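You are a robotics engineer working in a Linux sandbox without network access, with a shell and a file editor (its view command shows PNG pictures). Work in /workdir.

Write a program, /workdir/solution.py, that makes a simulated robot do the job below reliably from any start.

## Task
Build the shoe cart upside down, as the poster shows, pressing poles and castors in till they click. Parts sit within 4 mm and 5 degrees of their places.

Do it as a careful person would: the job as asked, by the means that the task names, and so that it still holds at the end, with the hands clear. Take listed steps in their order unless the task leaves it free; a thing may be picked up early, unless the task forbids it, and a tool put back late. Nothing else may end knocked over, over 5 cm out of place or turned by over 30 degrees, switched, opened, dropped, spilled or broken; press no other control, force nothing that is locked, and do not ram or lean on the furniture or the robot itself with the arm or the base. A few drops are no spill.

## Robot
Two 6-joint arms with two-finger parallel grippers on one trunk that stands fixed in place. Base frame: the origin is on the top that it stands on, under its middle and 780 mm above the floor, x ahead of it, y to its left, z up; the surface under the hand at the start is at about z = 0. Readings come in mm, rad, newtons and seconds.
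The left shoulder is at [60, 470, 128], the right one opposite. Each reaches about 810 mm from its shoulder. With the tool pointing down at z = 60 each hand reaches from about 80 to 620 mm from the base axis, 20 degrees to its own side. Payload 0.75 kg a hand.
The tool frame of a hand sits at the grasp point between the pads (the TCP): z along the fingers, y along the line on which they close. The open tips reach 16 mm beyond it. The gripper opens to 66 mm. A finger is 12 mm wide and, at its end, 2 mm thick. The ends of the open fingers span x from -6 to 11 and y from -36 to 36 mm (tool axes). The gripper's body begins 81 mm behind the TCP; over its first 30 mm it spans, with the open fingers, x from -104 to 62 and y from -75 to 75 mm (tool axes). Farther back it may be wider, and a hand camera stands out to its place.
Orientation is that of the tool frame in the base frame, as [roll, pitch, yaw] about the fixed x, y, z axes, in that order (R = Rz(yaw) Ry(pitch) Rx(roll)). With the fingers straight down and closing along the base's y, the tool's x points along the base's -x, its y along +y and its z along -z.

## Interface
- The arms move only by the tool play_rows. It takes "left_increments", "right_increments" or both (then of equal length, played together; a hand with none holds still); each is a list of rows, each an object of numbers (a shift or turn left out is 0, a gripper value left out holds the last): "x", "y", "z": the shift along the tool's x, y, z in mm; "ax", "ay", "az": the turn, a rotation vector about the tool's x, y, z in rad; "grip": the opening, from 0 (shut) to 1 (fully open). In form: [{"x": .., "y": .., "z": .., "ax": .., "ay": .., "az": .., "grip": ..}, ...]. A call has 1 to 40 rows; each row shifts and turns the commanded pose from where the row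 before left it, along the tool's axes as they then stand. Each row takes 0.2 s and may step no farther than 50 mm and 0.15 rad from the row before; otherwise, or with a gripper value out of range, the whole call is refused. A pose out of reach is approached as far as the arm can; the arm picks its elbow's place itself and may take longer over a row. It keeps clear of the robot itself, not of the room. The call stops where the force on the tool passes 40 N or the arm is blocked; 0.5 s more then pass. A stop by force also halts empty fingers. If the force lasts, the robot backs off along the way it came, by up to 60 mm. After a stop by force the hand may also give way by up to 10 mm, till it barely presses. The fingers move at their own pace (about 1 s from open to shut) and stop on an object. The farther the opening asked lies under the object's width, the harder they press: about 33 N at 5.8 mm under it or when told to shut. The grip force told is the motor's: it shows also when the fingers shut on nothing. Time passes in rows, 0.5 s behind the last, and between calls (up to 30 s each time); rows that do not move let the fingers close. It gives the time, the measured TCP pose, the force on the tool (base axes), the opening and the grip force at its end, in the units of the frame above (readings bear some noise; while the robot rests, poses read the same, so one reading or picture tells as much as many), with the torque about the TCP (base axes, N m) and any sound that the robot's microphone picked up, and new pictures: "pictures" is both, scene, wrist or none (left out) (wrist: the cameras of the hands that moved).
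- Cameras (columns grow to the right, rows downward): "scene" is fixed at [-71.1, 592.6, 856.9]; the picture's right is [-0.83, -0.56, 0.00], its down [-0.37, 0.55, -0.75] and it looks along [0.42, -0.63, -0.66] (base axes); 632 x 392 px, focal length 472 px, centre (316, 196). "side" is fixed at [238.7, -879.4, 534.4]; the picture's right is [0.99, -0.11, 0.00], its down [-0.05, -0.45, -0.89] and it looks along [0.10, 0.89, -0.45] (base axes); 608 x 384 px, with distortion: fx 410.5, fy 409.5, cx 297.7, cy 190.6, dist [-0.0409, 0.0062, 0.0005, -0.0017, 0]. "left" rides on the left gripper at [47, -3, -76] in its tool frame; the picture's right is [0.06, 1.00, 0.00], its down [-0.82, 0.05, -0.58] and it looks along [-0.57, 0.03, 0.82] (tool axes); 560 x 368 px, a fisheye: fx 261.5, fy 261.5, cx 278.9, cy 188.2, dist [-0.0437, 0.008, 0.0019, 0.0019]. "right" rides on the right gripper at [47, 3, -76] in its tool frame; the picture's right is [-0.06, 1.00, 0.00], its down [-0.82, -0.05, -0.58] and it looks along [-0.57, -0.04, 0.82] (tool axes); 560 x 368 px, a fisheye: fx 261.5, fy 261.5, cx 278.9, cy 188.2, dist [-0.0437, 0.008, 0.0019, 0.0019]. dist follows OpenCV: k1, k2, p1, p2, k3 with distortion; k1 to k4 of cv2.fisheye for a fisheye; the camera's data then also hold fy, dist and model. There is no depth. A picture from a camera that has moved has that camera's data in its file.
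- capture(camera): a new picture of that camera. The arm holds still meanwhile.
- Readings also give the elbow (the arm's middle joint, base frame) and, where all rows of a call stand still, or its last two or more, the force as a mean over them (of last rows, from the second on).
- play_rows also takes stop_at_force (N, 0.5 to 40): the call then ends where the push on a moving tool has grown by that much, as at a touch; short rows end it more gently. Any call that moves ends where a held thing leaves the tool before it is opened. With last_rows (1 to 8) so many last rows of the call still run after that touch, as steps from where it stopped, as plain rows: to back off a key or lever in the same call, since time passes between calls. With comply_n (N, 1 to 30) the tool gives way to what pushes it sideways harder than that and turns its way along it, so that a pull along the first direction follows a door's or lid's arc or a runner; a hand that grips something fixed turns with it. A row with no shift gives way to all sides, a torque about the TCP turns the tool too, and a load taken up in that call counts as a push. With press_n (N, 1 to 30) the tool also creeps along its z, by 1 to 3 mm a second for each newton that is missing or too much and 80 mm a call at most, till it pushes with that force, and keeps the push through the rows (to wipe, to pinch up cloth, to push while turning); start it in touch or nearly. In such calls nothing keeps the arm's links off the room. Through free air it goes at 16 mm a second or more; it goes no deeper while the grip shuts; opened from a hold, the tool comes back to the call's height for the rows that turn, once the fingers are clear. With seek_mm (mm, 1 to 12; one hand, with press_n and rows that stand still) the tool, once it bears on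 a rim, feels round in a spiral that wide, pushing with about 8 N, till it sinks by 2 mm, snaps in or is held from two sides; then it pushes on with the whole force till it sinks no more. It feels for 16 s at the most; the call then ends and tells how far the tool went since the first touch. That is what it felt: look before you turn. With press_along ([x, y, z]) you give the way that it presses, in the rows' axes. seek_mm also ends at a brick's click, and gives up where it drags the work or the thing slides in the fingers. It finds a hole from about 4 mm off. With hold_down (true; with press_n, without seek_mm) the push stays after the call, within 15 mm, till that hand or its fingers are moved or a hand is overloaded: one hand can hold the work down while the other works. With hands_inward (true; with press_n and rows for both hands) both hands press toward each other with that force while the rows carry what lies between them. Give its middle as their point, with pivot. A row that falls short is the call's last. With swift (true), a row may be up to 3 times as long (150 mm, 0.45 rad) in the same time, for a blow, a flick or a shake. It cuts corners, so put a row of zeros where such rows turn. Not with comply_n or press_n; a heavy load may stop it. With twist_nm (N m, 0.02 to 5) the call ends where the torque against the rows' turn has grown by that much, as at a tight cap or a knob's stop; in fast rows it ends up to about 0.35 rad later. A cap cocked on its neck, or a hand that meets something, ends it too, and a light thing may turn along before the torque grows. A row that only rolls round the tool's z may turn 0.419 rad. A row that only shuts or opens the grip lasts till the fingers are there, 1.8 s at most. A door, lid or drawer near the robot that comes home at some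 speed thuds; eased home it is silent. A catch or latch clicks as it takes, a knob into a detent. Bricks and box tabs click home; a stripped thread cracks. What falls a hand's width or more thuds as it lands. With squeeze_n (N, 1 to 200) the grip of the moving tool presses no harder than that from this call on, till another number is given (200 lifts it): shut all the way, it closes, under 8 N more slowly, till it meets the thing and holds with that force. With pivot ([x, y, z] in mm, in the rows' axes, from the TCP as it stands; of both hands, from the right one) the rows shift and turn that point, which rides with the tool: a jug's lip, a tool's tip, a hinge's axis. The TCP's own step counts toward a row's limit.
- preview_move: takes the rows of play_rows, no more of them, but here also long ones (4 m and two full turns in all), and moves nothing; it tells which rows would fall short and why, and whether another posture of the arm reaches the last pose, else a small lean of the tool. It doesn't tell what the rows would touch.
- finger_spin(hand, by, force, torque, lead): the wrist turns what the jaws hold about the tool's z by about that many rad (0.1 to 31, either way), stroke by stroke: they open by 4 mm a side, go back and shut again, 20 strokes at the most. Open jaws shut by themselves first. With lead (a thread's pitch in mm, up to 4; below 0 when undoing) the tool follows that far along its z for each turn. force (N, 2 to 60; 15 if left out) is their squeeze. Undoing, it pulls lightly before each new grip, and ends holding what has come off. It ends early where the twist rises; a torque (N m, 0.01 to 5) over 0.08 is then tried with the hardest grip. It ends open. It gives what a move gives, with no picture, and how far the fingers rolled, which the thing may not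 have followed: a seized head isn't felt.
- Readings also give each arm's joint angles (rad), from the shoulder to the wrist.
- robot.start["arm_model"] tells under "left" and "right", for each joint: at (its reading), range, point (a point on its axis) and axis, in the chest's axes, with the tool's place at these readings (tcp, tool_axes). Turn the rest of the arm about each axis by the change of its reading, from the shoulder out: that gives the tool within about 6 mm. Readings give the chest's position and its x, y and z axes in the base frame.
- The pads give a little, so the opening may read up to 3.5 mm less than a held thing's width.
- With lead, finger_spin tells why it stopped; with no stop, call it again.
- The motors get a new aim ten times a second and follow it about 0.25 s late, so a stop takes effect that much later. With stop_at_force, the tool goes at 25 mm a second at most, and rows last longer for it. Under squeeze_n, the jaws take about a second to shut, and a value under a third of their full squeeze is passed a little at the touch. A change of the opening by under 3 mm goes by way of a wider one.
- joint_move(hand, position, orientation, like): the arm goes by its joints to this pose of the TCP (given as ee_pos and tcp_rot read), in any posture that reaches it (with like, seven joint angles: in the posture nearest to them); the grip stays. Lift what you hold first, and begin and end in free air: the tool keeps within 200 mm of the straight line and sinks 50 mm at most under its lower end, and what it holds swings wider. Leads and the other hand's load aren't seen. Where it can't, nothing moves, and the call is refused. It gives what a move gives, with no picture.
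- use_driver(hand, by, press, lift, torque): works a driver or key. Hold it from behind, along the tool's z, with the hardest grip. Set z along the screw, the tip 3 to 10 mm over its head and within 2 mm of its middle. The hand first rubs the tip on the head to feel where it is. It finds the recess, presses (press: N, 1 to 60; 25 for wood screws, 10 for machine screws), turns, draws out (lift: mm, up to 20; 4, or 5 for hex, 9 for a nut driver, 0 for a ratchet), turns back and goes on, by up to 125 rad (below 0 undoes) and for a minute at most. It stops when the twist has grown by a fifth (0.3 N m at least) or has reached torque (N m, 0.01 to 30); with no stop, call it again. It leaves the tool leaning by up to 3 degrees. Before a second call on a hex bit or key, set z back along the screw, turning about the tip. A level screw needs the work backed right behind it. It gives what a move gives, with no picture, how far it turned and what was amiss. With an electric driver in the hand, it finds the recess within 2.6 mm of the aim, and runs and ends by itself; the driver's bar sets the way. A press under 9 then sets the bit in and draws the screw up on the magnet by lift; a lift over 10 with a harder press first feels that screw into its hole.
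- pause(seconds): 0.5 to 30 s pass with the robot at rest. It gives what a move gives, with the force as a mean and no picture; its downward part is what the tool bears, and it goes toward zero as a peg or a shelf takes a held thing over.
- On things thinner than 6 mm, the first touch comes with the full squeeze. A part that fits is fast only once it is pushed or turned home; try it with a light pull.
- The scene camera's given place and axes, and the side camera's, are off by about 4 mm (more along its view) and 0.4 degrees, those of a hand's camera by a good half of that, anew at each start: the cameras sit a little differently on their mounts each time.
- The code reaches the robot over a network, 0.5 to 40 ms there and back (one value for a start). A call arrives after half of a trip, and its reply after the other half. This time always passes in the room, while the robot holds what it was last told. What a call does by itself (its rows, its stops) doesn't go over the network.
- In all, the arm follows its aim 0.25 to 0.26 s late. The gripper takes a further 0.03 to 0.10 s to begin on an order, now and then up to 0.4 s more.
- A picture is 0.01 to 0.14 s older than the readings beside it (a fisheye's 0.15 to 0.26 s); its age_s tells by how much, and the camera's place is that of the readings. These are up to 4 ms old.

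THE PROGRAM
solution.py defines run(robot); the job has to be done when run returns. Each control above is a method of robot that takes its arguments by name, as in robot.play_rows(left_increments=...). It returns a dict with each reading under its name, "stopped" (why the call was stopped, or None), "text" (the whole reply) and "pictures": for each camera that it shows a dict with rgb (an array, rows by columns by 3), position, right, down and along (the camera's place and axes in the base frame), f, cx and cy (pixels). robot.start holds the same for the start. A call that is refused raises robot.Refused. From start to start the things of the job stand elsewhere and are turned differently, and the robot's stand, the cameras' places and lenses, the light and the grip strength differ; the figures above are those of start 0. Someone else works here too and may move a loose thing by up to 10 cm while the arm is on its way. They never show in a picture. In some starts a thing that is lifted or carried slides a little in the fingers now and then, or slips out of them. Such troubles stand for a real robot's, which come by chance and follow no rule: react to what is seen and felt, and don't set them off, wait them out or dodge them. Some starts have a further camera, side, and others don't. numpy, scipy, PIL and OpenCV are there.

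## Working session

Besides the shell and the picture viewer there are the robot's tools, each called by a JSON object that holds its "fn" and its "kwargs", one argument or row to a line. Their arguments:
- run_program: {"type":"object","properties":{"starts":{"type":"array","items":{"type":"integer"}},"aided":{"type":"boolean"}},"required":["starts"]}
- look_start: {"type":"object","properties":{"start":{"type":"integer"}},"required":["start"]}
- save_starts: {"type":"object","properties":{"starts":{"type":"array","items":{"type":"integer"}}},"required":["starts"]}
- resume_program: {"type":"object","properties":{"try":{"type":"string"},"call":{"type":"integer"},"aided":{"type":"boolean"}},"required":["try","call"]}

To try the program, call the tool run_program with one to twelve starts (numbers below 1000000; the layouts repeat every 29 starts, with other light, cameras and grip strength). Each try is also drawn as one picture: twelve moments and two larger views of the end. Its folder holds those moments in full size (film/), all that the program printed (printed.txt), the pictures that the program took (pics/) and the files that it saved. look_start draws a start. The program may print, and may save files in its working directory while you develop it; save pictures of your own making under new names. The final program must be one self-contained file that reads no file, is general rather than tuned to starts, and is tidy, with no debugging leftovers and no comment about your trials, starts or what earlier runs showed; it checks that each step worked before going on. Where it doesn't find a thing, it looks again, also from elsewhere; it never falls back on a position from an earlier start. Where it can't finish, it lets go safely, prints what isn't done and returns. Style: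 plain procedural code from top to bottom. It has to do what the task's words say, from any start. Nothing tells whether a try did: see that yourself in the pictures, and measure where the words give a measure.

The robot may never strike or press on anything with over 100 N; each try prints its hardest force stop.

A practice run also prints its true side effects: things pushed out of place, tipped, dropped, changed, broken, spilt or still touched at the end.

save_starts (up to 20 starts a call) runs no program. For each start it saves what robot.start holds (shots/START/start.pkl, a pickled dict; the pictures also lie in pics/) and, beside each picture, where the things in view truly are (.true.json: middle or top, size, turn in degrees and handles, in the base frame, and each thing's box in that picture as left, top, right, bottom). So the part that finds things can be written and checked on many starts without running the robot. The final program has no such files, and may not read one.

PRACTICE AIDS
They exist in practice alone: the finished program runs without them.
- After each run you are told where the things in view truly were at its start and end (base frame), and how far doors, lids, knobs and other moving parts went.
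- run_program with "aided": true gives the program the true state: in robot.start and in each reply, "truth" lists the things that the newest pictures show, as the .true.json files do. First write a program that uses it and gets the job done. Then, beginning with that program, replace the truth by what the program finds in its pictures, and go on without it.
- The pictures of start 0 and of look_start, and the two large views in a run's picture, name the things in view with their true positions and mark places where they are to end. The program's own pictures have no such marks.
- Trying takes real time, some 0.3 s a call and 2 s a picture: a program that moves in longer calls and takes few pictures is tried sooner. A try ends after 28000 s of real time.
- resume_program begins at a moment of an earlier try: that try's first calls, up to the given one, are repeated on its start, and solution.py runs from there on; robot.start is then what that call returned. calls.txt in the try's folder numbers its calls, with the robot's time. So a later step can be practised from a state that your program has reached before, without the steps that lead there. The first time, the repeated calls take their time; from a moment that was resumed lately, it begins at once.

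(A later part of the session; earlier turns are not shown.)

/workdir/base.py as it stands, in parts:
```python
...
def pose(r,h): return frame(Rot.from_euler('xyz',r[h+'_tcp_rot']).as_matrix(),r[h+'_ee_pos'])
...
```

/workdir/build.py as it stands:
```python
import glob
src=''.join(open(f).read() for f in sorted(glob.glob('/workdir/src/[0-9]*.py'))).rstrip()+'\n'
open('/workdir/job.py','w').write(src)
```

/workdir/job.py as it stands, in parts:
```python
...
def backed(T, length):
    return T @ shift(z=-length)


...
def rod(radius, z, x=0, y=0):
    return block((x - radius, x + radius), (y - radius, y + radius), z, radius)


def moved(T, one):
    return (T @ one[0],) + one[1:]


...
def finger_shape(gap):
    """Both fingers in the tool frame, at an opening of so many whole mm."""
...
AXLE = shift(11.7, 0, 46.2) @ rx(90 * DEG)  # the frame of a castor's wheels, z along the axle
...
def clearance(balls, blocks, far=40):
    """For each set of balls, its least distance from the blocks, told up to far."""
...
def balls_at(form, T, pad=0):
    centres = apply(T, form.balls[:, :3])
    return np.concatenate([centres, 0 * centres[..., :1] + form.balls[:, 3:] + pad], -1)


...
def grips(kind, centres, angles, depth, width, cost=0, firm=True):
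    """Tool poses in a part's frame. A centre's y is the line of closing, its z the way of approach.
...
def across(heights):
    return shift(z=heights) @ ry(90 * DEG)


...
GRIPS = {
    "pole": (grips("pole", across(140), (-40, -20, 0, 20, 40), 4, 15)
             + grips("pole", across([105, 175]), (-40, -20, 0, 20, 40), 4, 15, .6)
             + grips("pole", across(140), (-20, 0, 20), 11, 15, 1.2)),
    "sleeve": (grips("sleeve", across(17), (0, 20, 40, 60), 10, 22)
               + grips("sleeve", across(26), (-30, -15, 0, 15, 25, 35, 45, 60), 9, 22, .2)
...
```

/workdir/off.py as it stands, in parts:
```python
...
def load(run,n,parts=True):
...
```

```bash
cd /workdir; python - <<'E'
import pickle,glob
for n in range(135,149):
    d=pickle.load(open(f'/workdir/runs/027_start12/views/{n:03d}.pkl','rb'))
    print(n,d['camera'],d['call'],[(t['name'][:9],t['centre'],t.get('yaw'),t.get('tilt')) for t in d['truth'] if t['centre'][2]>150 and t['centre'][1]>0 and t['centre'][0]>380 and 'ca' in t['name']])
for s in (10,12,25):
    f=sorted(glob.glob(f'/workdir/runs/027_start{s}/views/*.pkl'))
    seen={}
    for g in f[-25:]:
        for t in pickle.load(open(g,'rb'))['truth']:
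            if t['name'] in('castor sleeve','cart pole') and t['centre'][2]>150: seen[(t['name'],round(t['centre'][0]/100),t['centre'][1]>0)]=(t['centre'],t['yaw'],t['tilt'])
    print(s,*sorted(seen.items()),sep='\n')
E
```

```text
135 right 800 [('blue cart', [398.0, 20.0, 288.0], 178.0, 2), ('castor sl', [568.0, 118.0, 319.0], 84.0, 178), ('cart pole', [567.0, 112.0, 163.0], -62.0, 2), ('castor', [567.0, 110.0, 393.0], 177.0, 4), ('second ca', [567.0, 112.0, 417.0], None, None)]
136 left 802 [('blue cart', [398.0, 20.0, 288.0], 178.0, 2), ('castor sl', [568.0, 118.0, 319.0], 84.0, 178), ('cart pole', [567.0, 112.0, 163.0], -62.0, 2), ('castor', [568.0, 110.0, 393.0], 177.0, 4), ('second ca', [567.0, 112.0, 417.0], None, None)]
137 left 811 [('blue cart', [398.0, 20.0, 288.0], 178.0, 2), ('castor sl', [567.0, 117.0, 319.0], 84.0, 178), ('cart pole', [567.0, 112.0, 163.0], -62.0, 2), ('castor', [562.0, 103.0, 363.0], 177.0, 2), ('second ca', [562.0, 104.0, 386.0], None, None)]
138 right 812 [('blue cart', [398.0, 20.0, 288.0], 178.0, 2), ('castor sl', [567.0, 117.0, 319.0], 84.0, 178), ('cart pole', [567.0, 112.0, 163.0], -62.0, 2), ('castor', [562.0, 103.0, 363.0], 177.0, 2), ('second ca', [562.0, 104.0, 386.0], None, None)]
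139 left 827 [('blue cart', [398.0, 20.0, 288.0], 178.0, 2), ('castor sl', [567.0, 117.0, 319.0], 84.0, 178), ('cart pole', [567.0, 112.0, 163.0], -62.0, 2), ('castor', [566.0, 108.0, 359.0], 177.0, 0), ('second ca', [566.0, 108.0, 383.0], None, None)]
140 right 828 [('blue cart', [398.0, 20.0, 288.0], 178.0, 2), ('castor sl', [567.0, 117.0, 319.0], 84.0, 178), ('cart pole', [567.0, 112.0, 163.0], -62.0, 2), ('castor', [566.0, 108.0, 359.0], 177.0, 0), ('second ca', [565.0, 108.0, 383.0], None, None)]
141 right 855 [('blue cart', [397.0, 21.0, 288.0], 178.0, 2), ('castor sl', [567.0, 119.0, 319.0], 85.0, 178), ('cart pole', [567.0, 113.0, 163.0], -62.0, 2), ('castor', [566.0, 108.0, 344.0], 177.0, 2)]
142 right 862 [('blue cart', [397.0, 21.0, 288.0], 178.0, 2), ('castor sl', [567.0, 119.0, 319.0], 85.0, 178), ('cart pole', [567.0, 113.0, 163.0], -62.0, 2), ('castor', [566.0, 108.0, 344.0], 177.0, 2)]
143 right 865 [('blue cart', [397.0, 21.0, 288.0], 178.0, 2), ('castor sl', [567.0, 119.0, 319.0], 85.0, 178), ('cart pole', [567.0, 113.0, 163.0], -62.0, 2), ('castor', [566.0, 108.0, 344.0], 177.0, 2)]
144 right 873 [('blue cart', [397.0, 21.0, 288.0], 178.0, 2), ('castor sl', [567.0, 119.0, 319.0], 85.0, 178), ('cart pole', [567.0, 113.0, 163.0], -62.0, 2), ('castor', [566.0, 108.0, 344.0], 177.0, 2)]
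145 left 877 [('blue cart', [397.0, 21.0, 288.0], 178.0, 2), ('castor sl', [567.0, 119.0, 319.0], 85.0, 178), ('cart pole', [567.0, 113.0, 163.0], -62.0, 2), ('castor', [566.0, 108.0, 344.0], 177.0, 2), ('second ca', [566.0, 109.0, 368.0], None, None)]
146 right 879 [('blue cart', [397.0, 21.0, 288.0], 178.0, 2), ('castor sl', [567.0, 119.0, 319.0], 85.0, 178), ('cart pole', [567.0, 113.0, 163.0], -62.0, 2), ('castor', [566.0, 108.0, 344.0], 177.0, 2), ('second ca', [566.0, 109.0, 368.0], None, None)]
147 right 892 [('blue cart', [397.0, 21.0, 288.0], 178.0, 2), ('castor sl', [567.0, 119.0, 319.0], 85.0, 178), ('cart pole', [567.0, 113.0, 163.0], -62.0, 2), ('castor', [566.0, 108.0, 344.0], 177.0, 2), ('second ca', [566.0, 109.0, 368.0], None, None)]
148 left 893 [('blue cart', [397.0, 21.0, 288.0], 178.0, 2), ('castor sl', [567.0, 119.0, 319.0], 85.0, 178), ('cart pole', [567.0, 113.0, 163.0], -62.0, 2), ('castor', [566.0, 108.0, 344.0], 177.0, 2), ('second ca', [566.0, 109.0, 368.0], None, None)]
10
(('cart pole', 2, False), ([182.0, -96.0, 162.0], -84.0, 0))
(('cart pole', 2, True), ([183.0, 107.0, 162.0], 31.0, 0))
(('cart pole', 5, False), ([515.0, -97.0, 162.0], -75.0, 0))
(('cart pole', 5, True), ([516.0, 106.0, 162.0], -61.0, 0))
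(('castor sleeve', 2, False), ([183.0, -97.0, 319.0], -160.0, 0))
(('castor sleeve', 2, True), ([183.0, 107.0, 319.0], -9.0, 0))
(('castor sleeve', 5, False), ([515.0, -97.0, 319.0], -100.0, 0))
(('castor sleeve', 5, True), ([512.0, 109.0, 387.0], 4.0, 3))
12
(('cart pole', 2, False), ([228.0, -80.0, 170.0], -76.0, 2))
(('cart pole', 2, True), ([234.0, 123.0, 162.0], 14.0, 2))
(('cart pole', 6, False), ([561.0, -90.0, 170.0], -17.0, 2))
(('cart pole', 6, True), ([567.0, 113.0, 163.0], -62.0, 2))
(('castor sleeve', 2, False), ([228.0, -74.0, 326.0], 138.0, 2))
(('castor sleeve', 2, True), ([234.0, 129.0, 319.0], 44.0, 2))
(('castor sleeve', 6, False), ([560.0, -84.0, 326.0], -22.0, 2))
(('castor sleeve', 6, True), ([567.0, 119.0, 319.0], 85.0, 178))
25
(('cart pole', 2, False), ([226.0, -48.0, 162.0], -75.0, 0))
(('cart pole', 2, True), ([229.0, 155.0, 162.0], 15.0, 0))
(('cart pole', 6, False), ([559.0, -53.0, 162.0], -91.0, 0))
(('cart pole', 6, True), ([562.0, 150.0, 162.0], 35.0, 0))
(('castor sleeve', 2, False), ([227.0, -48.0, 319.0], -15.0, 0))
(('castor sleeve', 2, True), ([230.0, 155.0, 319.0], -119.0, 0))
(('castor sleeve', 6, False), ([559.0, -53.0, 319.0], -106.0, 0))
(('castor sleeve', 6, True), ([562.0, 150.0, 319.0], -119.0, 0))
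```

```bash
cd /workdir; grep -h arrived runs/027_start*/out.txt | sed 's/.*\[//;s/\]//' | python -c "
import sys,numpy as np
a=np.array([list(map(float,l.split())) for l in sys.stdin]);print(np.median(a,0),np.percentile(a[:,2],[5,10,25,50,75,90]))"; grep -h is_seen runs/02[7-9]_start*/out.txt runs/030*/out.txt| cut -c1-150; grep -h 'poise' runs/031_start*/out.txt | sed 's/.*off \[//;s/\].*//' | python -c "
import sys,numpy as np
a=np.array([list(map(float,l.split())) for l in sys.stdin]);print(len(a),a.mean(0),a.std(0))"; grep -h -B1 'arrived' runs/031_start*/out.txt | grep locate | sed 's/.*\[//;s/\]//' | python -c "
import sys,numpy as np
a=np.array([list(map(float,l.split())) for l in sys.stdin]);print(len(a),a.mean(0),a.std(0))"; cat sim.py | head -80
```

```text
[ 0.2 -0.2 -0.6  0.   0.   0.1] [-10.16  -7.    -2.    -0.6    0.2    0.9 ]
[527 1817s]   < is_seen v97 True 0.85 | true [513.0, 102.0, 319.0] y3 t0 mine [511.  103.  320.4]
[581 1986s]   < is_seen v105 True 0.92 | true [513.0, -98.0, 319.0] y-100 t0 mine [508.1 -99.3 319.6]
[636 2173s]   < is_seen v114 True 0.84 | true [181.0, 105.0, 319.0] y-9 t0 mine [177.5 106.5 320.8]
[680 2311s]   < is_seen v123 True 0.82 | true [180.0, -98.0, 319.0] y-160 t0 mine [175.  -94.6 320. ]
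[546 2187s]   < is_seen v95 True 0.91 | true [564.0, 118.0, 319.0] y85 t178 mine [562.1 124.2 319. ]
[611 2407s]   < is_seen v105 True 0.83 | true [559.0, -85.0, 326.0] y-22 t2 mine [557.4 -80.3 325.8]
[688 2697s]   < is_seen v117 True 0.75 | true [235.0, 131.0, 319.0] y43 t2 mine [230.4 130.  318.2]
[754 2919s]   < is_seen v127 True 0.75 | true [228.0, -74.0, 326.0] y138 t2 mine [226.1 -72.3 324.9]
[562 2181s]   < is_seen v100 True 0.85 | true [570.0, 201.0, 319.0] y-30 t180 mine [573.5 192.  318.9]
[600 2232s]   < is_seen v111 True 0.85 | true [562.0, 150.0, 319.0] y-119 t0 mine [561.7 149.3 319.1]
[654 2419s]   < is_seen v119 True 0.87 | true [559.0, -53.0, 319.0] y-106 t0 mine [556.5 -54.5 319.1]
[698 2576s]   < is_seen v127 True 0.85 | true [230.0, 155.0, 319.0] y-119 t0 mine [228.3 155.  320.1]
[740 2733s]   < is_seen v135 True 0.77 | true [227.0, -48.0, 319.0] y-15 t0 mine [224.2 -47.9 320.1]
[556 2018s]   < is_seen v114 True 0.81 | true [571.0, 95.0, 319.0] y-76 t0 mine [571.8  96.  319.3]
[769 2562s]   < is_seen v141 True 0.86 | true [561.0, -109.0, 319.0] y180 t0 mine [ 566.6 -109.5  322.2]
[843 2821s]   < is_seen v150 True 0.82 | true [242.0, 103.0, 319.0] y1 t0 mine [243.3 107.  319.1]
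[593 2114s]   < is_seen v93 True 0.81 | true [569.0, 210.0, 319.0] y49 t0 mine [564.3 209.7 315.7]
[653 2305s]   < is_seen v104 True 0.76 | true [559.0, 7.0, 319.0] y156 t0 mine [556.1   6.8 314.7]
[753 2614s]   < is_seen v118 True 0.84 | true [236.0, 225.0, 319.0] y-88 t180 mine [233.8 224.7 316.5]
[811 2825s]   < is_seen v127 True 0.82 | true [227.0, 23.0, 319.0] y-160 t0 mine [225.7  21.5 315.5]
207 [0.01545894 0.04589372 7.90966184] [0.70255067 0.7202858  1.77039622]
42 [-2.26190476e-01  2.28571429e-01  3.62261905e+01  2.61904762e-02
 -1.97619048e-01  3.11904762e-01] [1.43776605 1.22324426 3.9318637  2.00298105 1.53118194 1.06305991]
"""dev: a crude stand-in for the robot, with a renderer, to shake out the logic offline"""
import os;os.environ['OMP_NUM_THREADS']='1'
import sys,pickle,time,copy,tab,build,job
from job import *
cv2.setNumThreads(1)
def rgb_of(t): return 190*np.exp(np.linalg.solve(np.array([[1/3,1,-.5],[1/3,0,1],[1/3,-1,-.5]]).T,np.array(t,float)))-8
def world(s,rng):
    P=[];CS=pickle.load(open('/workdir/castors.pkl','rb'));cs=[p for r,ns,p in CS]
    T=tab.things(s)
    for t in T:
        c=np.array(t['centre'],float);n=t['name'];Y=rz(t.get('yaw',0)*DEG)
        if n=='castor sleeve': k,p='sleeve',at(c)@(np.eye(4) if t['tilt']<20 or t['tilt']>160 else Y@rx(90*DEG))@shift(z=-17)
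        elif n=='cart pole': k,p='pole',at(c)@Y@rx(-90*DEG)@shift(z=-154)
        elif n=='castor':
            k='castor';p=min(pickle.load(open('/workdir/layouts2.pkl','rb'))[s%29],key=lambda K:norm((K@shift(11.7,0,22))[:3,3]-c))
        elif n.endswith('cart shelf'): k,p=n.replace('cart ',''),at(c)@Y@rx(-t['tilt']*DEG*(1 if 'blue' in n else 1))@shift(z=-17)
        else: continue
        if not any(q.kind==k and norm(q.pose[:3,3]-p[:3,3])<6 for q in P): P.append(Record(kind=k,pose=p,hand=None))
    poles=np.array([p.pose@shift(z=154) for p in P if p.kind=='pole']);x,y,_=poles[:,:3,2].mean(0)
    P.append(Record(kind='rack',pose=at(np.r_[poles[:,:2,3].mean(0),28])@rz(np.arctan2(y,x)),hand=None))
    return P
class Robot:
    class Refused(Exception): pass
    def __init__(r,s,render=True,errors=1):
        r.rng=np.random.default_rng(s);st=pickle.load(open(f'/workdir/shots/{s}/start.pkl','rb'));r.st=st;r.P=world(s,r.rng);r.do_render=render
        r.q={h:np.delete(np.array(st[h+'_joint angles'],float),2) for h in OTHER};r.cmd={h:read_pose(h,r.q[h]) for h in OTHER};r.gap={h:66. for h in OTHER}
        r.err={h:errors*.7*ERROR_SPREAD*r.rng.normal(size=18) for h in OTHER};r.back={h:r.q[h].copy() for h in OTHER}
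        r.mount={h:inv(frame(Rotation.from_euler('xyz',st[h+'_tcp_rot']).as_matrix(),st[h+'_ee_pos']))@camera_pose(st['pictures'][h]) for h in OTHER}
        r.rays={};r.t=0;r.calls=0;r.pics=0;r.text='';r.want=16;r.white=[p for p in r.P if p.kind=='white shelf'][0];r.worst=99
        r.start={**st,**r.reply(),'pictures':{c:r.picture(c) for c in st['pictures']}}
    def tool(r,h): return true_pose(h,r.back[h],r.err[h])
    def place(r,p): return r.tool(p.hand)@p.pose if p.hand else p.pose
    def reply(r):
        r.calls+=1;d={'stopped':None,'text':r.text,'pictures':{},'time_s':r.t};r.text=''
        for h in OTHER: d.update({h+'_joint angles':np.insert(r.q[h],2,0).round(3).tolist(),h+'_finger_gap':r.gap[h],h+'_wrist_force':[0,0,0]})
        return d
    def ik(r,h,T):
        keep=S.errors;S.errors={h:np.zeros(18)};q=posture(h,T)[0];S.errors=keep;return q+joint_errors(q,np.zeros(18))
    def move(r,h,T):
        r.cmd[h]=T;c=r.ik(h,T);r.q[h]=np.clip(r.q[h],c-lead(h,r.q[h],1)+BACKLASH*.5,c-lead(h,r.q[h],-1)-BACKLASH*.5);r.back[h]=np.clip(r.back[h],r.q[h]-BACKLASH,r.q[h]+BACKLASH)
        for p in r.P:
            if p.hand==h and p.kind in SEAT:
                ends=np.c_[SOCKETS,np.zeros(4)] if p.kind=='blue shelf' else np.zeros((1,3))
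                e=apply(inv(r.white.pose)@r.place(p),ends if p.kind!='sleeve' else [(0,0,0),(0,0,34)]);e=e if p.kind!='sleeve' else e[e[:,2].argmin()][None]
                off=e[:,None,:2]-SOCKETS;d=norm(off,axis=2).min(1);z=e[:,2].min()-SEAT[p.kind]
                if d.max()<15 and z<ENTRY[p.kind]<=getattr(p,'z',99): print('   ENTER',p.kind,'miss',d.round(1),'z',(e[:,2]-SEAT[p.kind]).round(1))
                p.z=z
                if p.kind in CLICKING and d.max()<4 and z<1 and not getattr(p,'fast',0): p.fast=1;r.text='heard: snap'
    def check(r,h):
        loads=[p for p in r.P if p.hand==h];u,f,_=links(h,r.back[h]);T=r.tool(h)
        balls=np.vstack([balls_at(FOREARM,f),balls_at(PALM,T)]);bl=blocks_of([(SHAPES[p.kind],r.place(p)) for p in r.P if p.hand!=h])+[TABLE]+getattr(S,"furniture",[])
        c=float(clearance(balls,bl))
        if c<2 and c<r.worst: print('   CLOSE arm',h,round(c,1))
        r.worst=c
    def play_rows(r,left_increments=None,right_increments=None,**k):
        h,rows=('left',left_increments) if left_increments else ('right',right_increments);r.t+=.5
        assert 0<len(rows)<=40
        for row in rows:
            x=np.array([row.get(a,0) for a in('x','y','z','ax','ay','az')]);r.t+=.2
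            if norm(x[:3])>50 or norm(x[3:])>.15: raise r.Refused('row too long %s'%x)
            if 'grip' in row: r.grip(h,row['grip']*66);r.t+=.6
            else: r.move(h,r.cmd[h]@twist(x));r.check(h)
        return r.reply()
    def grip(r,h,gap):
        T=r.tool(h);r.gap[h]=gap
        for p in r.P:
            if p.hand==h and gap>0:
                p.pose,p.hand=r.place(p),None
                if p.kind in SEAT:
                    L=inv(r.white.pose)@p.pose
                    if p.kind=='sleeve' and L[2,2]<0: L=L@END_OVER_END
                    xy=np.zeros(2) if p.kind=='blue shelf' else SOCKETS[norm(SOCKETS-L[:2,3],axis=1).argmin()]
                    if norm(L[:2,3]-xy)<8 and abs(L[2,3]-SEAT[p.kind])<20: p.pose=r.white.pose@shift(*xy,SEAT[p.kind])@rz(np.pi if p.kind=='blue shelf' else heading(L));print('   SEATED',p.kind)
                    elif p.kind=='blue shelf': print('   shelf let go',p.pose[:3,3].round(),round(tilt_of(p.pose)/DEG));p.pose=tipped(laid_flat(p.pose),LEANING if tilt_of(p.pose)>.8 else 0)
                    else: print('   LET GO',p.kind,p.pose[:3,3].round())
        if gap==0:
            d=[float(clearance(np.r_[apply(T,[(3,0,8)])[0],0][None],blocks_of([(SHAPES[p.kind],r.place(p))]))) if p.kind==r.want[0] else 99 for p in r.P]
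            p=r.P[int(np.argmin(d))]
            if min(d)<14:
                rel=inv(T)@r.place(p);e=untwist(r.want[2].pose@rel) if 0 else (rel@shift(z=MIDDLE[p.kind]))[:3,3]-(inv(r.want[2].pose)@shift(z=MIDDLE[p.kind]))[:3,3];print('   GRASP',p.kind,'off',e.round(1))
```

```bash
cd /workdir; cat > t81.py <<'E'
from off import *
neck=[rod(10.2,(15,26)),rod(4,(0,15))]
for g in GRIPS['castor']:
    if g.width==43:
        r=[float(clearance(balls_at(finger_shape(g.width+s),backed(g.pose,b)),neck)) for s,b in((0,0),(16,0),(16,15),(8,15))]
        if g.pose[1,2]>=0: print(g.cost,g.pose[:3,2].round(1),g.pose[:3,1].round(1),np.round(r,1))
E
python t81.py | awk 'NR%2==1' | head -70; python - <<'E'
from off import *
for a in (0,-13,-25,-40,-50):
  for d in (6,8,10,14):
    gs=grips("castor",across(2.5),(a,),d,7)
    print(a,d,[(round(float(clearance(balls_at(finger_shape(7),g.pose),[rod(10.2,(15,26))])),1),round(float(clearance(balls_at(finger_shape(23),g.pose),[moved(AXLE, rod(22, (-17.5, 17.5)))])),1),round(float(g.pose[2,:3]@(-.37,0,.93)),2)) for g in gs])
E
```

```text
0.6 [0.8 0.5 0.4] [ 0.5 -0.  -0.9] [-4.6 -2.5 -0.3 -1.2]
0.6 [0.8 0.3 0.5] [ 0.5 -0.  -0.9] [-11.9  -5.   -6.   -8.6]
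0.6 [-0.8  0.3 -0.5] [ 0.5 -0.  -0.9] [ 2.   6.2 19.  17. ]
0.6 [-0.8  0.5 -0.4] [ 0.5 -0.  -0.9] [ 2.1  6.2 17.9 15.9]
0.6 [0.6 0.5 0.6] [ 0.7 -0.  -0.7] [0.5 5.9 8.1 5.8]
0.6 [0.7 0.3 0.7] [ 0.7 -0.  -0.7] [-4.   3.   4.3  1.3]
0.6 [-0.7  0.3 -0.7] [ 0.7 -0.  -0.7] [ 8.6 14.2 24.8 22.3]
0.6 [-0.6  0.5 -0.6] [ 0.7 -0.  -0.7] [ 8.6 14.3 23.9 21.3]
0.6 [0.4 0.5 0.8] [ 0.9 -0.  -0.5] [ 9.3 16.8 16.3 12.4]
0.6 [0.5 0.3 0.8] [ 0.9 -0.  -0.5] [ 8.  15.1 13.9 10. ]
0.6 [-0.5  0.3 -0.8] [ 0.9 -0.  -0.5] [14.5 21.5 30.  27.2]
0.6 [-0.4  0.5 -0.8] [ 0.9 -0.  -0.5] [14.6 21.5 29.1 26.3]
0.6 [0.2 0.5 0.8] [ 1.  -0.  -0.3] [ 7.9 15.1 15.  11.2]
0.6 [0.3 0.3 0.9] [ 1.  -0.  -0.3] [ 7.3 15.  14.  10.1]
0.6 [-0.3  0.3 -0.9] [ 1.  -0.  -0.3] [14.4 19.3 31.1 29.3]
0.6 [-0.2  0.5 -0.8] [ 1.  -0.  -0.3] [14.4 19.3 29.9 28. ]
0.6 [-0.   0.5  0.9] [1. 0. 0.] [0.3 8.  8.3 4.5]
0.6 [-0.   0.3  1. ] [1. 0. 0.] [0.  7.8 7.6 3.6]
0.6 [-0.  0.  1.] [1. 0. 0.] [-0.2  7.7  7.6  3.6]
0.6 [ 0.   0.3 -1. ] [1. 0. 0.] [ 7.7 11.5 24.1 22.8]
0.6 [ 0.   0.5 -0.9] [1. 0. 0.] [ 7.7 11.6 22.8 21.5]
0.6 [-0.2  0.5  0.8] [1.  0.  0.3] [-5.6  2.   2.4 -1.2]
0.6 [-0.2  0.3  0.9] [1.  0.  0.3] [-5.7  1.9  1.6 -2.2]
0.6 [ 0.2  0.3 -0.9] [1.  0.  0.3] [ 1.8  4.1 16.7 16. ]
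0.6 [ 0.2  0.5 -0.8] [1.  0.  0.3] [ 1.8  4.1 15.5 14.6]
2.5 [0.6 0.8 0.3] [ 0.5 -0.  -0.9] [-1.8  4.5  5.7  2.8]
2.5 [-0.6  0.8 -0.3] [ 0.5 -0.  -0.9] [ 3.9  7.7 16.1 14.2]
2.5 [0.5 0.8 0.5] [ 0.7 -0.  -0.7] [ 5.5 11.6 12.8  9.9]
2.5 [-0.5  0.8 -0.5] [ 0.7 -0.  -0.7] [10.  15.5 22.5 19.7]
2.5 [0.3 0.8 0.6] [ 0.9 -0.  -0.5] [12.7 19.4 20.1 16.7]
2.5 [-0.3  0.8 -0.6] [ 0.9 -0.  -0.5] [15.6 22.4 27.7 24.8]
2.5 [0.2 0.8 0.6] [ 1.  -0.  -0.3] [10.  16.7 17.7 14.4]
2.5 [-0.2  0.8 -0.6] [ 1.  -0.  -0.3] [15.6 20.4 28.1 26.1]
2.5 [-0.   0.8  0.6] [1. 0. 0.] [ 2.9  9.7 10.7  7.5]
2.5 [ 0.   0.8 -0.6] [1. 0. 0.] [ 9.  12.8 20.9 19.5]
2.5 [-0.2  0.8  0.6] [1.  0.  0.3] [-3.4  3.8  4.9  1.5]
2.5 [ 0.2  0.8 -0.6] [1.  0.  0.3] [ 2.9  5.4 13.5 12.5]
6 [0.3 0.9 0.2] [ 0.5 -0.  -0.9] [2.2 6.8 8.9 6.9]
6 [-0.3  0.9 -0.2] [ 0.5 -0.  -0.9] [ 5.3  9.3 12.8 10.8]
6 [-0.  1. -0.] [ 0.5 -0.  -0.9] [ 5.9  9.9 11.9  9.9]
6 [0.2 0.9 0.2] [ 0.7 -0.  -0.7] [ 9.1 14.6 16.5 13.8]
6 [-0.2  0.9 -0.2] [ 0.7 -0.  -0.7] [11.5 17.2 19.8 17. ]
6 [-0.  1. -0.] [ 0.7 -0.  -0.7] [12.  17.5 19.  16.2]
6 [0.2 0.9 0.3] [ 0.9 -0.  -0.5] [15.3 22.1 23.3 20. ]
6 [-0.2  0.9 -0.3] [ 0.9 -0.  -0.5] [16.9 23.7 25.4 22.2]
6 [-0.  1. -0.] [ 0.9 -0.  -0.5] [17.3 24.  24.9 21.6]
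6 [0.1 0.9 0.3] [ 1.  -0.  -0.3] [13.7 19.5 21.1 18.3]
6 [-0.1  0.9 -0.3] [ 1.  -0.  -0.3] [17.6 22.2 25.1 23. ]
6 [-0.  1. -0.] [ 1.  -0.  -0.3] [16.8 22.1 24.2 21.7]
6 [-0.   0.9  0.3] [1. 0. 0.] [ 6.6 12.  13.7 11.2]
6 [ 0.   0.9 -0.3] [1. 0. 0.] [10.9 14.6 17.8 16.1]
6 [ 0.  1. -0.] [1. 0. 0.] [10.  14.8 16.9 14.9]
6 [-0.1  0.9  0.3] [1.  0.  0.3] [-0.6  5.3  6.9  4.3]
6 [ 0.1  0.9 -0.3] [1.  0.  0.3] [ 4.2  6.8 10.1  9. ]
6 [ 0.  1. -0.] [1.  0.  0.3] [3.2 7.4 9.2 8. ]
0 6 [(3.0, 14.7, 0.37), (3.0, 14.3, -0.37)]
0 8 [(3.5, 15.4, 0.37), (3.0, 14.9, -0.37)]
0 10 [(3.5, 16.1, 0.37), (3.0, 15.7, -0.37)]
0 14 [(3.7, 17.1, 0.37), (3.2, 16.6, -0.37)]
-13 6 [(3.9, 14.0, 0.57), (3.4, 13.5, -0.15)]
-13 8 [(4.3, 14.7, 0.57), (3.8, 14.2, -0.15)]
-13 10 [(4.8, 15.4, 0.57), (4.3, 15.0, -0.15)]
-13 14 [(5.9, 17.2, 0.57), (5.5, 16.8, -0.15)]
-25 6 [(3.1, 12.6, 0.73), (2.6, 12.2, 0.06)]
-25 8 [(3.9, 13.8, 0.73), (3.5, 13.4, 0.06)]
-25 10 [(4.8, 15.0, 0.73), (4.3, 14.6, 0.06)]
-25 14 [(6.5, 17.6, 0.73), (6.0, 17.2, 0.06)]
-40 6 [(1.7, 11.6, 0.88), (1.3, 11.3, 0.31)]
-40 8 [(2.9, 13.2, 0.88), (2.6, 12.9, 0.31)]
-40 10 [(4.2, 14.9, 0.88), (3.8, 14.6, 0.31)]
-40 14 [(6.8, 18.2, 0.88), (6.4, 18.0, 0.31)]
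-50 6 [(1.0, 11.4, 0.95), (0.7, 11.2, 0.47)]
-50 8 [(2.6, 13.2, 0.95), (2.2, 13.0, 0.47)]
-50 10 [(4.1, 15.0, 0.95), (3.8, 14.9, 0.47)]
-50 14 [(7.2, 18.8, 0.95), (6.8, 18.6, 0.47)]
```

```bash
cd /workdir; wc -l src/*.py; cat src/80_grips.py
```

```text
   108 src/10_geometry.py
   159 src/20_shapes.py
   106 src/30_arm.py
   161 src/40_paths.py
   141 src/50_motion.py
   317 src/60_vision.py
   223 src/70_find.py
   110 src/75_calibrate.py
   112 src/78_survey.py
   169 src/80_grips.py
   188 src/82_pick.py
   204 src/84_fit.py
   216 src/86_shelf.py
   143 src/95_job.py
  2357 total
# ---------------------------------------------------------------- ways to hold a part

def grips(kind, centres, angles, depth, width, cost=0, firm=True):
    """Tool poses in a part's frame. A centre's y is the line of closing, its z the way of approach.

    The centre lies depth beyond the TCP. Only a firm grip serves to fit the part.
    """
    poses = [C @ ry(angle * DEG) @ rz(flip) @ shift(x=-3, z=-depth)
             for C, angle, flip in product(np.reshape(centres, (-1, 4, 4)), angles, (0, np.pi))]
    return [Record(pose=T, width=width, cost=cost, firm=firm) for T in poses
            if clearance(balls_at(SHAPES[kind], inv(T)), PALM.blocks) > 10]


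def across(heights):
    return shift(z=heights) @ ry(90 * DEG)


def round_wheels(angles):
    return AXLE @ rz((np.array(angles) - 90) * DEG)


# Across its round, a castor can roll between the pads; from its face, it may roll right out of them.
ROUND, STEM = round_wheels(steps(-60, 15, 15)), rz(steps(0, 330, 30) * DEG) @ across(2.5)
GRIPS = {
    "pole": (grips("pole", across(140), (-40, -20, 0, 20, 40), 4, 15)
             + grips("pole", across([105, 175]), (-40, -20, 0, 20, 40), 4, 15, .6)
             + grips("pole", across(140), (-20, 0, 20), 11, 15, 1.2)),
    "sleeve": (grips("sleeve", across(17), (0, 20, 40, 60), 10, 22)
               + grips("sleeve", across(26), (-30, -15, 0, 15, 25, 35, 45, 60), 9, 22, .2)
               + grips("sleeve", across(26), (75, 90), 6, 22, .2)
               + grips("sleeve", shift(z=17) @ rx(90 * DEG), (0,), 9, 34, 2, False)),
    "castor": (grips("castor", shift(3, 0, 46), steps(40, 200, 20), 3, 35)
               + grips("castor", shift(11.7, 0, 46), steps(-150, 30, 20), 5, 35, 1.5, False)
               + grips("castor", shift(11.7, 0, 46), steps(0, 340, 20), 15, 35, 2, False)
               + grips("castor", shift(11.7, 0, 46), steps(80, 220, 20), 23, 35, 3.5, False)
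               + grips("castor", ROUND, (-120, -105, -90, -75, -60, 60, 75, 90, 105, 120), 5, 43, .6, False)
               + grips("castor", ROUND, (-140, -40, 40, 140), 5, 43, 2.5, False)
               + grips("castor", ROUND, (-160, -20, 0, 20, 160, 180), 2, 43, 6, False)
               + grips("castor", STEM, (0, -25, -50), 10, 7, .8, False)
               + grips("castor", STEM, (-15, -30), 14, 7, 3, False))}
SPINS, END_OVER_END = rz(steps(0, 345, 15) * DEG), shift(z=34) @ rx(np.pi)
# The turns that leave a part as it was, and those that it may be fitted with.
ALIKE = {"pole": SPINS, "sleeve": np.vstack([SPINS, SPINS @ END_OVER_END]), "castor": SPINS[:1]}
FITTING = {**ALIKE, "castor": SPINS}
# How each may be set down on the table, the steadiest way first.
RESTING = {"pole": [ry(90 * DEG)], "sleeve": [np.eye(4), ry(90 * DEG)],
           "castor": [ry(52 * DEG), rx(90 * DEG), rx(-90 * DEG)]}
# How high in the cart each part's lower end sits, and how far it slides to get there.
SEAT = {"pole": 8, "blue shelf": 268, "sleeve": 302, "castor": 321}
ENTRY = {"pole": 26, "blue shelf": 48, "sleeve": 14, "castor": 15}
HOPELESS = 40  # a cost above that of any way that is possible
SPARE = 16  # by how much the fingers open wider than the part


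def column(records, name):
    return np.array([vars(record)[name] for record in records])


def present_grip(part):
    return Record(pose=inv(part.pose), width=part.grip.width, cost=0, firm=part.grip.firm)


def seat_of(kind, corner):
    return S.white.pose @ shift(*SOCKETS[corner], SEAT[kind])


def tightness(room):
    """The cost of having so little room. The models are roomy, so a slight overlap is a last resort."""
    return np.where(room > -5, 2.5 * np.clip(1 - room / 8, 0, None) ** 2 + 3 * np.clip(-1 - room, 0, None), np.inf)


def way_costs(hand, kind, some_grips, stations, blocks, wider=0):
    """By grip and turn, the cost of passing through tool poses given by station, grip and turn."""
    q, possible = posture(hand, np.array(stations))
    possible = possible.all(0) & (sweep(q, q[0]).max(0) < 300)
    costs, widths = np.full(possible.shape, np.inf), column(some_grips, "width")[:, None] + wider
    holds = inv(column(some_grips, "pose"))
    for width in np.unique(widths[possible.any(1)]):
        i, j = np.nonzero(possible & (widths == width))
        if len(i):
            wide, narrow = (arm_clearance(hand, q[:, i, j], min(width + spare, 66), blocks).min(0)
                            for spare in (SPARE, SPARE / 2))
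            own = tightness(forearm_clearance(hand, q[:, i, j], kind, holds[i]).min(0) - 10)
            costs[i, j] = strain(q[:, i, j]).max(0) + np.minimum(tightness(wide), tightness(narrow) + 1) + own
    return costs + column(some_grips, "cost")[:, None]


def picking_ways(hand, part, more_blocks=(), slants=(0,)):
    """The costs of picking a part up, by grip and turn; the turns, and how much wider the fingers
    must open for each. Where no grip fits, they come at a slant and turn the part as they shut."""
    middle, slants = at(middle_of(part)), np.repeat(slants, len(ALIKE[part.kind])) * DEG
    alike = np.resize(ALIKE[part.kind], (len(slants), 4, 4))
    turns, wider = inv(part.pose) @ middle @ rz(slants) @ inv(middle) @ part.pose @ alike, (40 * abs(slants)).round()
    T = part.pose @ turns @ column(GRIPS[part.kind], "pose")[:, None]
    costs = way_costs(hand, part.kind, GRIPS[part.kind], [T, backed(T, 25), backed(T, 60), raised(T, 45)],
                      [*obstacles(but=part), *more_blocks], wider)
    if costs.min() > 5 and part.kind == "castor" and not slants.any():
        return picking_ways(hand, part, more_blocks, (0, -13, 13, -26, 26))
    return Record(costs=costs + .5 * (1 + T[..., 2, 2]) + wider / 4, turns=turns, wider=wider)


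def fitting_costs(hand, kind, some_grips, corner):
    """Grips are the better the more plainly the hand's own camera sees the part meet its seat."""
    seat, holds = seat_of(kind, corner), column(some_grips, "pose")
    T = seat @ FITTING[kind] @ holds[:, None]
    costs = way_costs(hand, kind, some_grips, [T, backed(T, 45), raised(T, ENTRY[kind] + 30)], obstacles())
    cameras, widths = holds @ S.mount[hand], column(some_grips, "width")
    dip = np.arcsin(unit(cameras[:, :3, 3])[:, 2]) / DEG
    mouth, seen = apply(inv(cameras), grid((-6, 6), (-6, 6), (0, -10, -22))), 0 * dip
    for width in np.unique(widths):
        seen[widths == width] = share_in_view(hand, width, mouth[widths == width])
    usable = column(some_grips, "firm") & (seen > .6)
    return costs + np.where(usable, 6 * (1 - seen) + ((dip - 38) / 40) ** 2, np.inf)[:, None]


def taking_costs(kind, held):
    """By grip and turn, how tightly the other hand's fingers pass those that hold the part."""
    T = inv(held.pose) @ ALIKE[kind] @ column(GRIPS[kind], "pose")[:, None]
    costs, widths = np.full(T.shape[:2], np.inf), column(GRIPS[kind], "width")
    for width in np.unique(widths):
        some = (T[..., 2, 2] < .05) & (widths == width)[:, None]
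        if some.any():
            room = np.min([clearance(balls_at(finger_shape(width + mine), backed(T[some], back)),
                                     finger_shape(held.width + its).blocks, 14)
                           for mine, back, its in ((0, 0, 0), (0, 0, SPARE), (SPARE, 0, 0), (SPARE, 15, 0))], 0)
            costs[some] = np.where(room > 4.5, ((14 - room) / 6) ** 2 + 1.5 * (1 + T[some][:, 2, 2]) ** 2, np.inf)
    return costs + column(GRIPS[kind], "cost")[:, None] + 2.5


@lru_cache(None)
def taking_table(kind):
    return np.array([taking_costs(kind, held).min(1) for held in GRIPS[kind]])


def finishing_costs(kind, corner):
    """By hand and grip, the cost of getting a held part fitted, with up to three hand-overs."""
    costs = {hand: fitting_costs(hand, kind, GRIPS[kind], corner).min(1) for hand in OTHER}
    for _ in range(3):
        costs = {hand: np.minimum(costs[hand], (taking_table(kind) + costs[OTHER[hand]]).min(1))
                 for hand in OTHER}
    return costs


def cheapest_pick(part, ways, onward):
    """The best way to pick a part up and go on with it: its cost, hand and grip, and the hand's aim."""
    hand = min(OTHER, key=lambda hand: (ways[hand].costs + onward[hand][:, None]).min())
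    costs = ways[hand].costs + onward[hand][:, None]
    i, j = np.unravel_index(costs.argmin(), costs.shape)
    grip = GRIPS[part.kind][i]
    aim = Record(pose=ways[hand].turns[j] @ grip.pose, width=grip.width + ways[hand].wider[j])
    return min(costs.min(), HOPELESS), hand, grip, aim


def best_pick(parts, onwards):
    """The part, hand, grip and aim for the first corner that leave good parts for the other corners.
    For each corner, onwards gives the costs of going on with each grip."""
    table = []
    for part in parts:
        ways = {hand: picking_ways(hand, part) for hand in OTHER}
        for way in ways.values():
            way.costs += part.misses * (1 + 2 * S.random.random(way.costs.shape))
        table.append([cheapest_pick(part, ways, onward) for onward in onwards])
    orders = [order for order in permutations(range(len(parts))) if order and table[order[0]][0][0] < HOPELESS]
    if not orders:
        raise Trouble("no part is found that can be picked up")
    first = min(orders, key=lambda order: sum(table[k][n][0] for n, k in enumerate(order)))[0]
    return parts[first], *table[first][0][1:]
```

```bash
cd /workdir; cat src/82_pick.py
```

```text
# ---------------------------------------------------------------- picking up and handing over

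def own_view(hand):
    """A new view whose camera counts as being just where its arm says."""
    return held_still(take(hand)[0])


def registered(view, item):
    """The view with its camera moved so that the thing, where it is known to be, suits the picture."""
    found = search([held_still(view)], item)
    return with_pose(view, item.pose @ inv(found.poses[0]) @ view.pose), found.scores[0]


def in_fingers(part, slack=1):
    """A held part, which may have slid or turned between the pads."""
    return thing([part], tool(part.on), slack * np.array([3, .7, 3, .015, .07, .015]))


def check_hold(hand):
    """Make sure that the hand still holds its part; else that is lost, somewhere below."""
    part = S.held[hand]
    if opening(hand) < max(part.grip.width - 5, 3):
        lose(part)
        raise Trouble(f"the {part.kind} slipped out of the {hand} hand")


def set_free(part, pose):
    """Note that the part is in no hand any more, and where it is now."""
    S.held = {hand: None if held is part else held for hand, held in S.held.items()}
    part.on, part.pose = "table", pose


def lose(part):
    """Note that the part has to be looked for, beginning where it last was."""
    S.last_seen[part.kind] = middle_of(part)
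    set_free(part, place_of(part))
    if part is not S.blue:
        forget(part)


def look_in_hand(part):
    """See how the part sits between the fingers."""
    hand, view = part.on, own_view(part.on)
    check_hold(hand)
    found = search([view], in_fingers(part))
    if found.scores[0] < .5:
        found = max(found, search([view], in_fingers(part, 3), seeds=6), key=lambda f: f.scores[0])
    part.pose = inv(tool(hand)) @ found.places[0]


def grasp(hand, part, grip):
    """Shut the fingers and make sure that they hold the part as they should."""
    try:
        set_fingers(hand, 0)
    except Trouble:
        glide(hand, backed(tool(hand), 2), 7)
        set_fingers(hand, 0)
    if abs(opening(hand) - grip.width) > 3.8:
        set_fingers(hand, grip.width + SPARE)
        withdraw(hand)
        raise Trouble(f"the {hand} hand did not get hold of the {part.kind}")
    S.held[hand], part.on, part.pose, part.grip = part, hand, inv(grip.pose), grip


def withdraw(hand, length=45):
    glide(hand, backed(tool(hand), length), 12)


def open_for(hand, T, width, blocks):
    """Open the fingers for a part of that width, less wide where things stand close."""
    q = reach(hand, np.array([T, backed(T, 25)]))
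    wide, narrow = (arm_clearance(hand, q, min(width + spare, 66), blocks).min() for spare in (SPARE, SPARE / 2))
    set_fingers(hand, width + (SPARE if wide > min(narrow - 1, 3) else SPARE / 2))


def approach(hand, grip, locate):
    """Bring the open fingers round a part, led by looks that tell its pose as this arm sees it.
    Gives how far they have stayed short."""
    for back in (40, 32, 32):
        goal = locate() @ grip.pose
        off = norm(apply(inv(tool(hand)), [goal[:3, 3]])[0, :2])
        if back < 40 and off < 3.5:
            break
        settle(hand, backed(goal, back), goal[:3, 2], [(0, 0, 0)], 1.5)
    glide(hand, [goal, goal, goal], 7)
    return (inv(tool(hand)) @ goal)[2, 3]


def pick(part, hand, grip, aim):
    def locate():
        found = search([own_view(hand)], loose(part, part.pose, 6, .06))
        if found.scores[0] < .45:
            lose(part)
            raise Trouble(f"the {part.kind} is not where it was")
        part.pose = found.places[0]
        return part.pose

    part.misses += 1
    rest(OTHER[hand])
    open_for(hand, part.pose @ aim.pose, aim.width, obstacles(but=part))
    travel(hand, reach(hand, backed(part.pose @ aim.pose, 60)))
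    if approach(hand, aim, locate) > 2:
        glide(hand, raised(tool(hand), 1), 7)  # the tips must not press on the table as they shut
    part.inspected = False
    grasp(hand, part, grip)
    glide(hand, raised(tool(hand), 45), 8)
    look_in_hand(part)


def meeting(part, grip):
    """Postures for the giver and, a little short of the part, the taker; or None."""
    giver, taker, n = part.on, OTHER[part.on], 8000
    T = frame(Rotation.random(n, S.random).as_matrix(), S.random.uniform((150, -220, 130), (480, 280, 520), (n, 3)))
    G = T @ part.pose @ grip.pose
    given, possible = posture(giver, np.array([T, backed(T, 45)]))
    taken, also = posture(taker, np.array([G, backed(G, 65)]))
    some = np.flatnonzero(possible.all(0) & also.all(0) & (sweep(*given) < 200) & (sweep(*taken) < 250))
    costs = 2 * (strain(given).max(0) + strain(taken).max(0)) + sweep(given[0], S.q[giver]) / 900 + T[:, 2, 3] / 250
    blocks = obstacles(but=part)
    some = some[(arm_clearance(giver, given[:, some], opening(giver), blocks, part, True).min(0) > 25)
                & (arm_clearance(taker, taken[:, some], 66, blocks, None, True).min(0) > 25)]
    for k in some[costs[some].argsort()][:60]:
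        bulk = blocks_of(arm_bodies(giver, given[0, k])[:2] + [(PALM, T[k])])
        if arm_clearance(taker, taken[:, k], grip.width + SPARE, bulk).min() > 10:
            return given[0, k], taken[1, k]
    return None


def hand_over(part, costs):
    """Pass the part to the other hand, by the cheapest grip for which the two can meet."""
    giver, taker, kind = part.on, OTHER[part.on], part.kind
    for i, j in np.c_[np.unravel_index(costs.argsort(None)[:12], costs.shape)]:
        grip = Record(**{**vars(GRIPS[kind][i]), "pose": ALIKE[kind][j] @ GRIPS[kind][i].pose})
        postures = costs[i, j] < np.inf and meeting(part, grip)
        if postures:
            break
    else:
        raise Trouble(f"no way to hand the {kind} over")

    def locate():
        view, item = take(taker)[0], loose(part, place_of(part), 7, .04)
        found = fit([registered(view, item)[0]], [loose(part, place_of(part), .2, .002)])
        if found.scores[0] < .4:
            raise Trouble(f"the {taker} hand does not see the {kind}")
        return view.pose @ inv(found.cameras[0]) @ found.places[0]

    rest(taker)
    set_fingers(taker, grip.width + SPARE)
    travel(giver, postures[0])
    look_in_hand(part)
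    travel(taker, postures[1])
    width = part.grip.width
    approach(taker, grip, locate)
    grasp(taker, part, grip)
    S.held[giver] = None
    relax(giver)
    set_fingers(giver, width + SPARE)
    withdraw(giver)
    look_in_hand(part)


def put_down(part):
    """Set a held small part on a free place of the table, clear of the cart and the shelf's way."""
    hand, kind, n = part.on, part.kind, 40000
    way, lean = S.random.integers(len(RESTING[kind]), size=n), S.random.random(n) ** 2 * 80 * DEG
    poses = (at(S.random.uniform((110, -380, 0), (560, 400, 0), (n, 3))) @ rz(S.random.uniform(0, 7, n)) @ rx(lean)
             @ rz(S.random.uniform(0, 7, n)) @ np.array(RESTING[kind])[way] @ S.random.choice(ALIKE[kind], n))
    balls = balls_at(SHAPES[kind], poses)
    poses = raised(poses, 2 - (balls[..., 2] - balls[..., 3]).min(1))
    T = poses @ inv(part.pose)
    q, possible = posture(hand, np.array([T, raised(T, 70), backed(T, 45)]))
    some = np.flatnonzero(possible.all(0) & (T[:, 2, 2] < -.3) & (sweep(q, q[0]).max(0) < 300))
    blocks = obstacles(hand) + (built_cart() if kind in DRUMS else [])
    needed = [moved(S.white.pose, block((-205, 205), (-140, 600 if S.blue.on == "table" else 140), (0, 99)))]
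    free = clearance(balls_at(SHAPES[kind], poses[some]), blocks[1:] + needed, 60)
    costs = 8 * lean[some] + way[some] + strain(q[0, some]) + (60 - free) / 12 + HOPELESS * (free < 20)
    some, costs = some[costs.argsort()[:1500]], np.sort(costs)[:1500]
    costs += tightness(arm_clearance(hand, q[:, some], opening(hand) + SPARE, blocks).min(0) - 3)
    if costs.min(initial=HOPELESS) >= HOPELESS:
        raise Trouble(f"no place to lay the {kind} down")
    best = some[costs.argmin()]
    travel(hand, q[1, best])
    glide(hand, T[best], 8)
    set_fingers(hand, part.grip.width + SPARE)
    lose(part)
    withdraw(hand)
```

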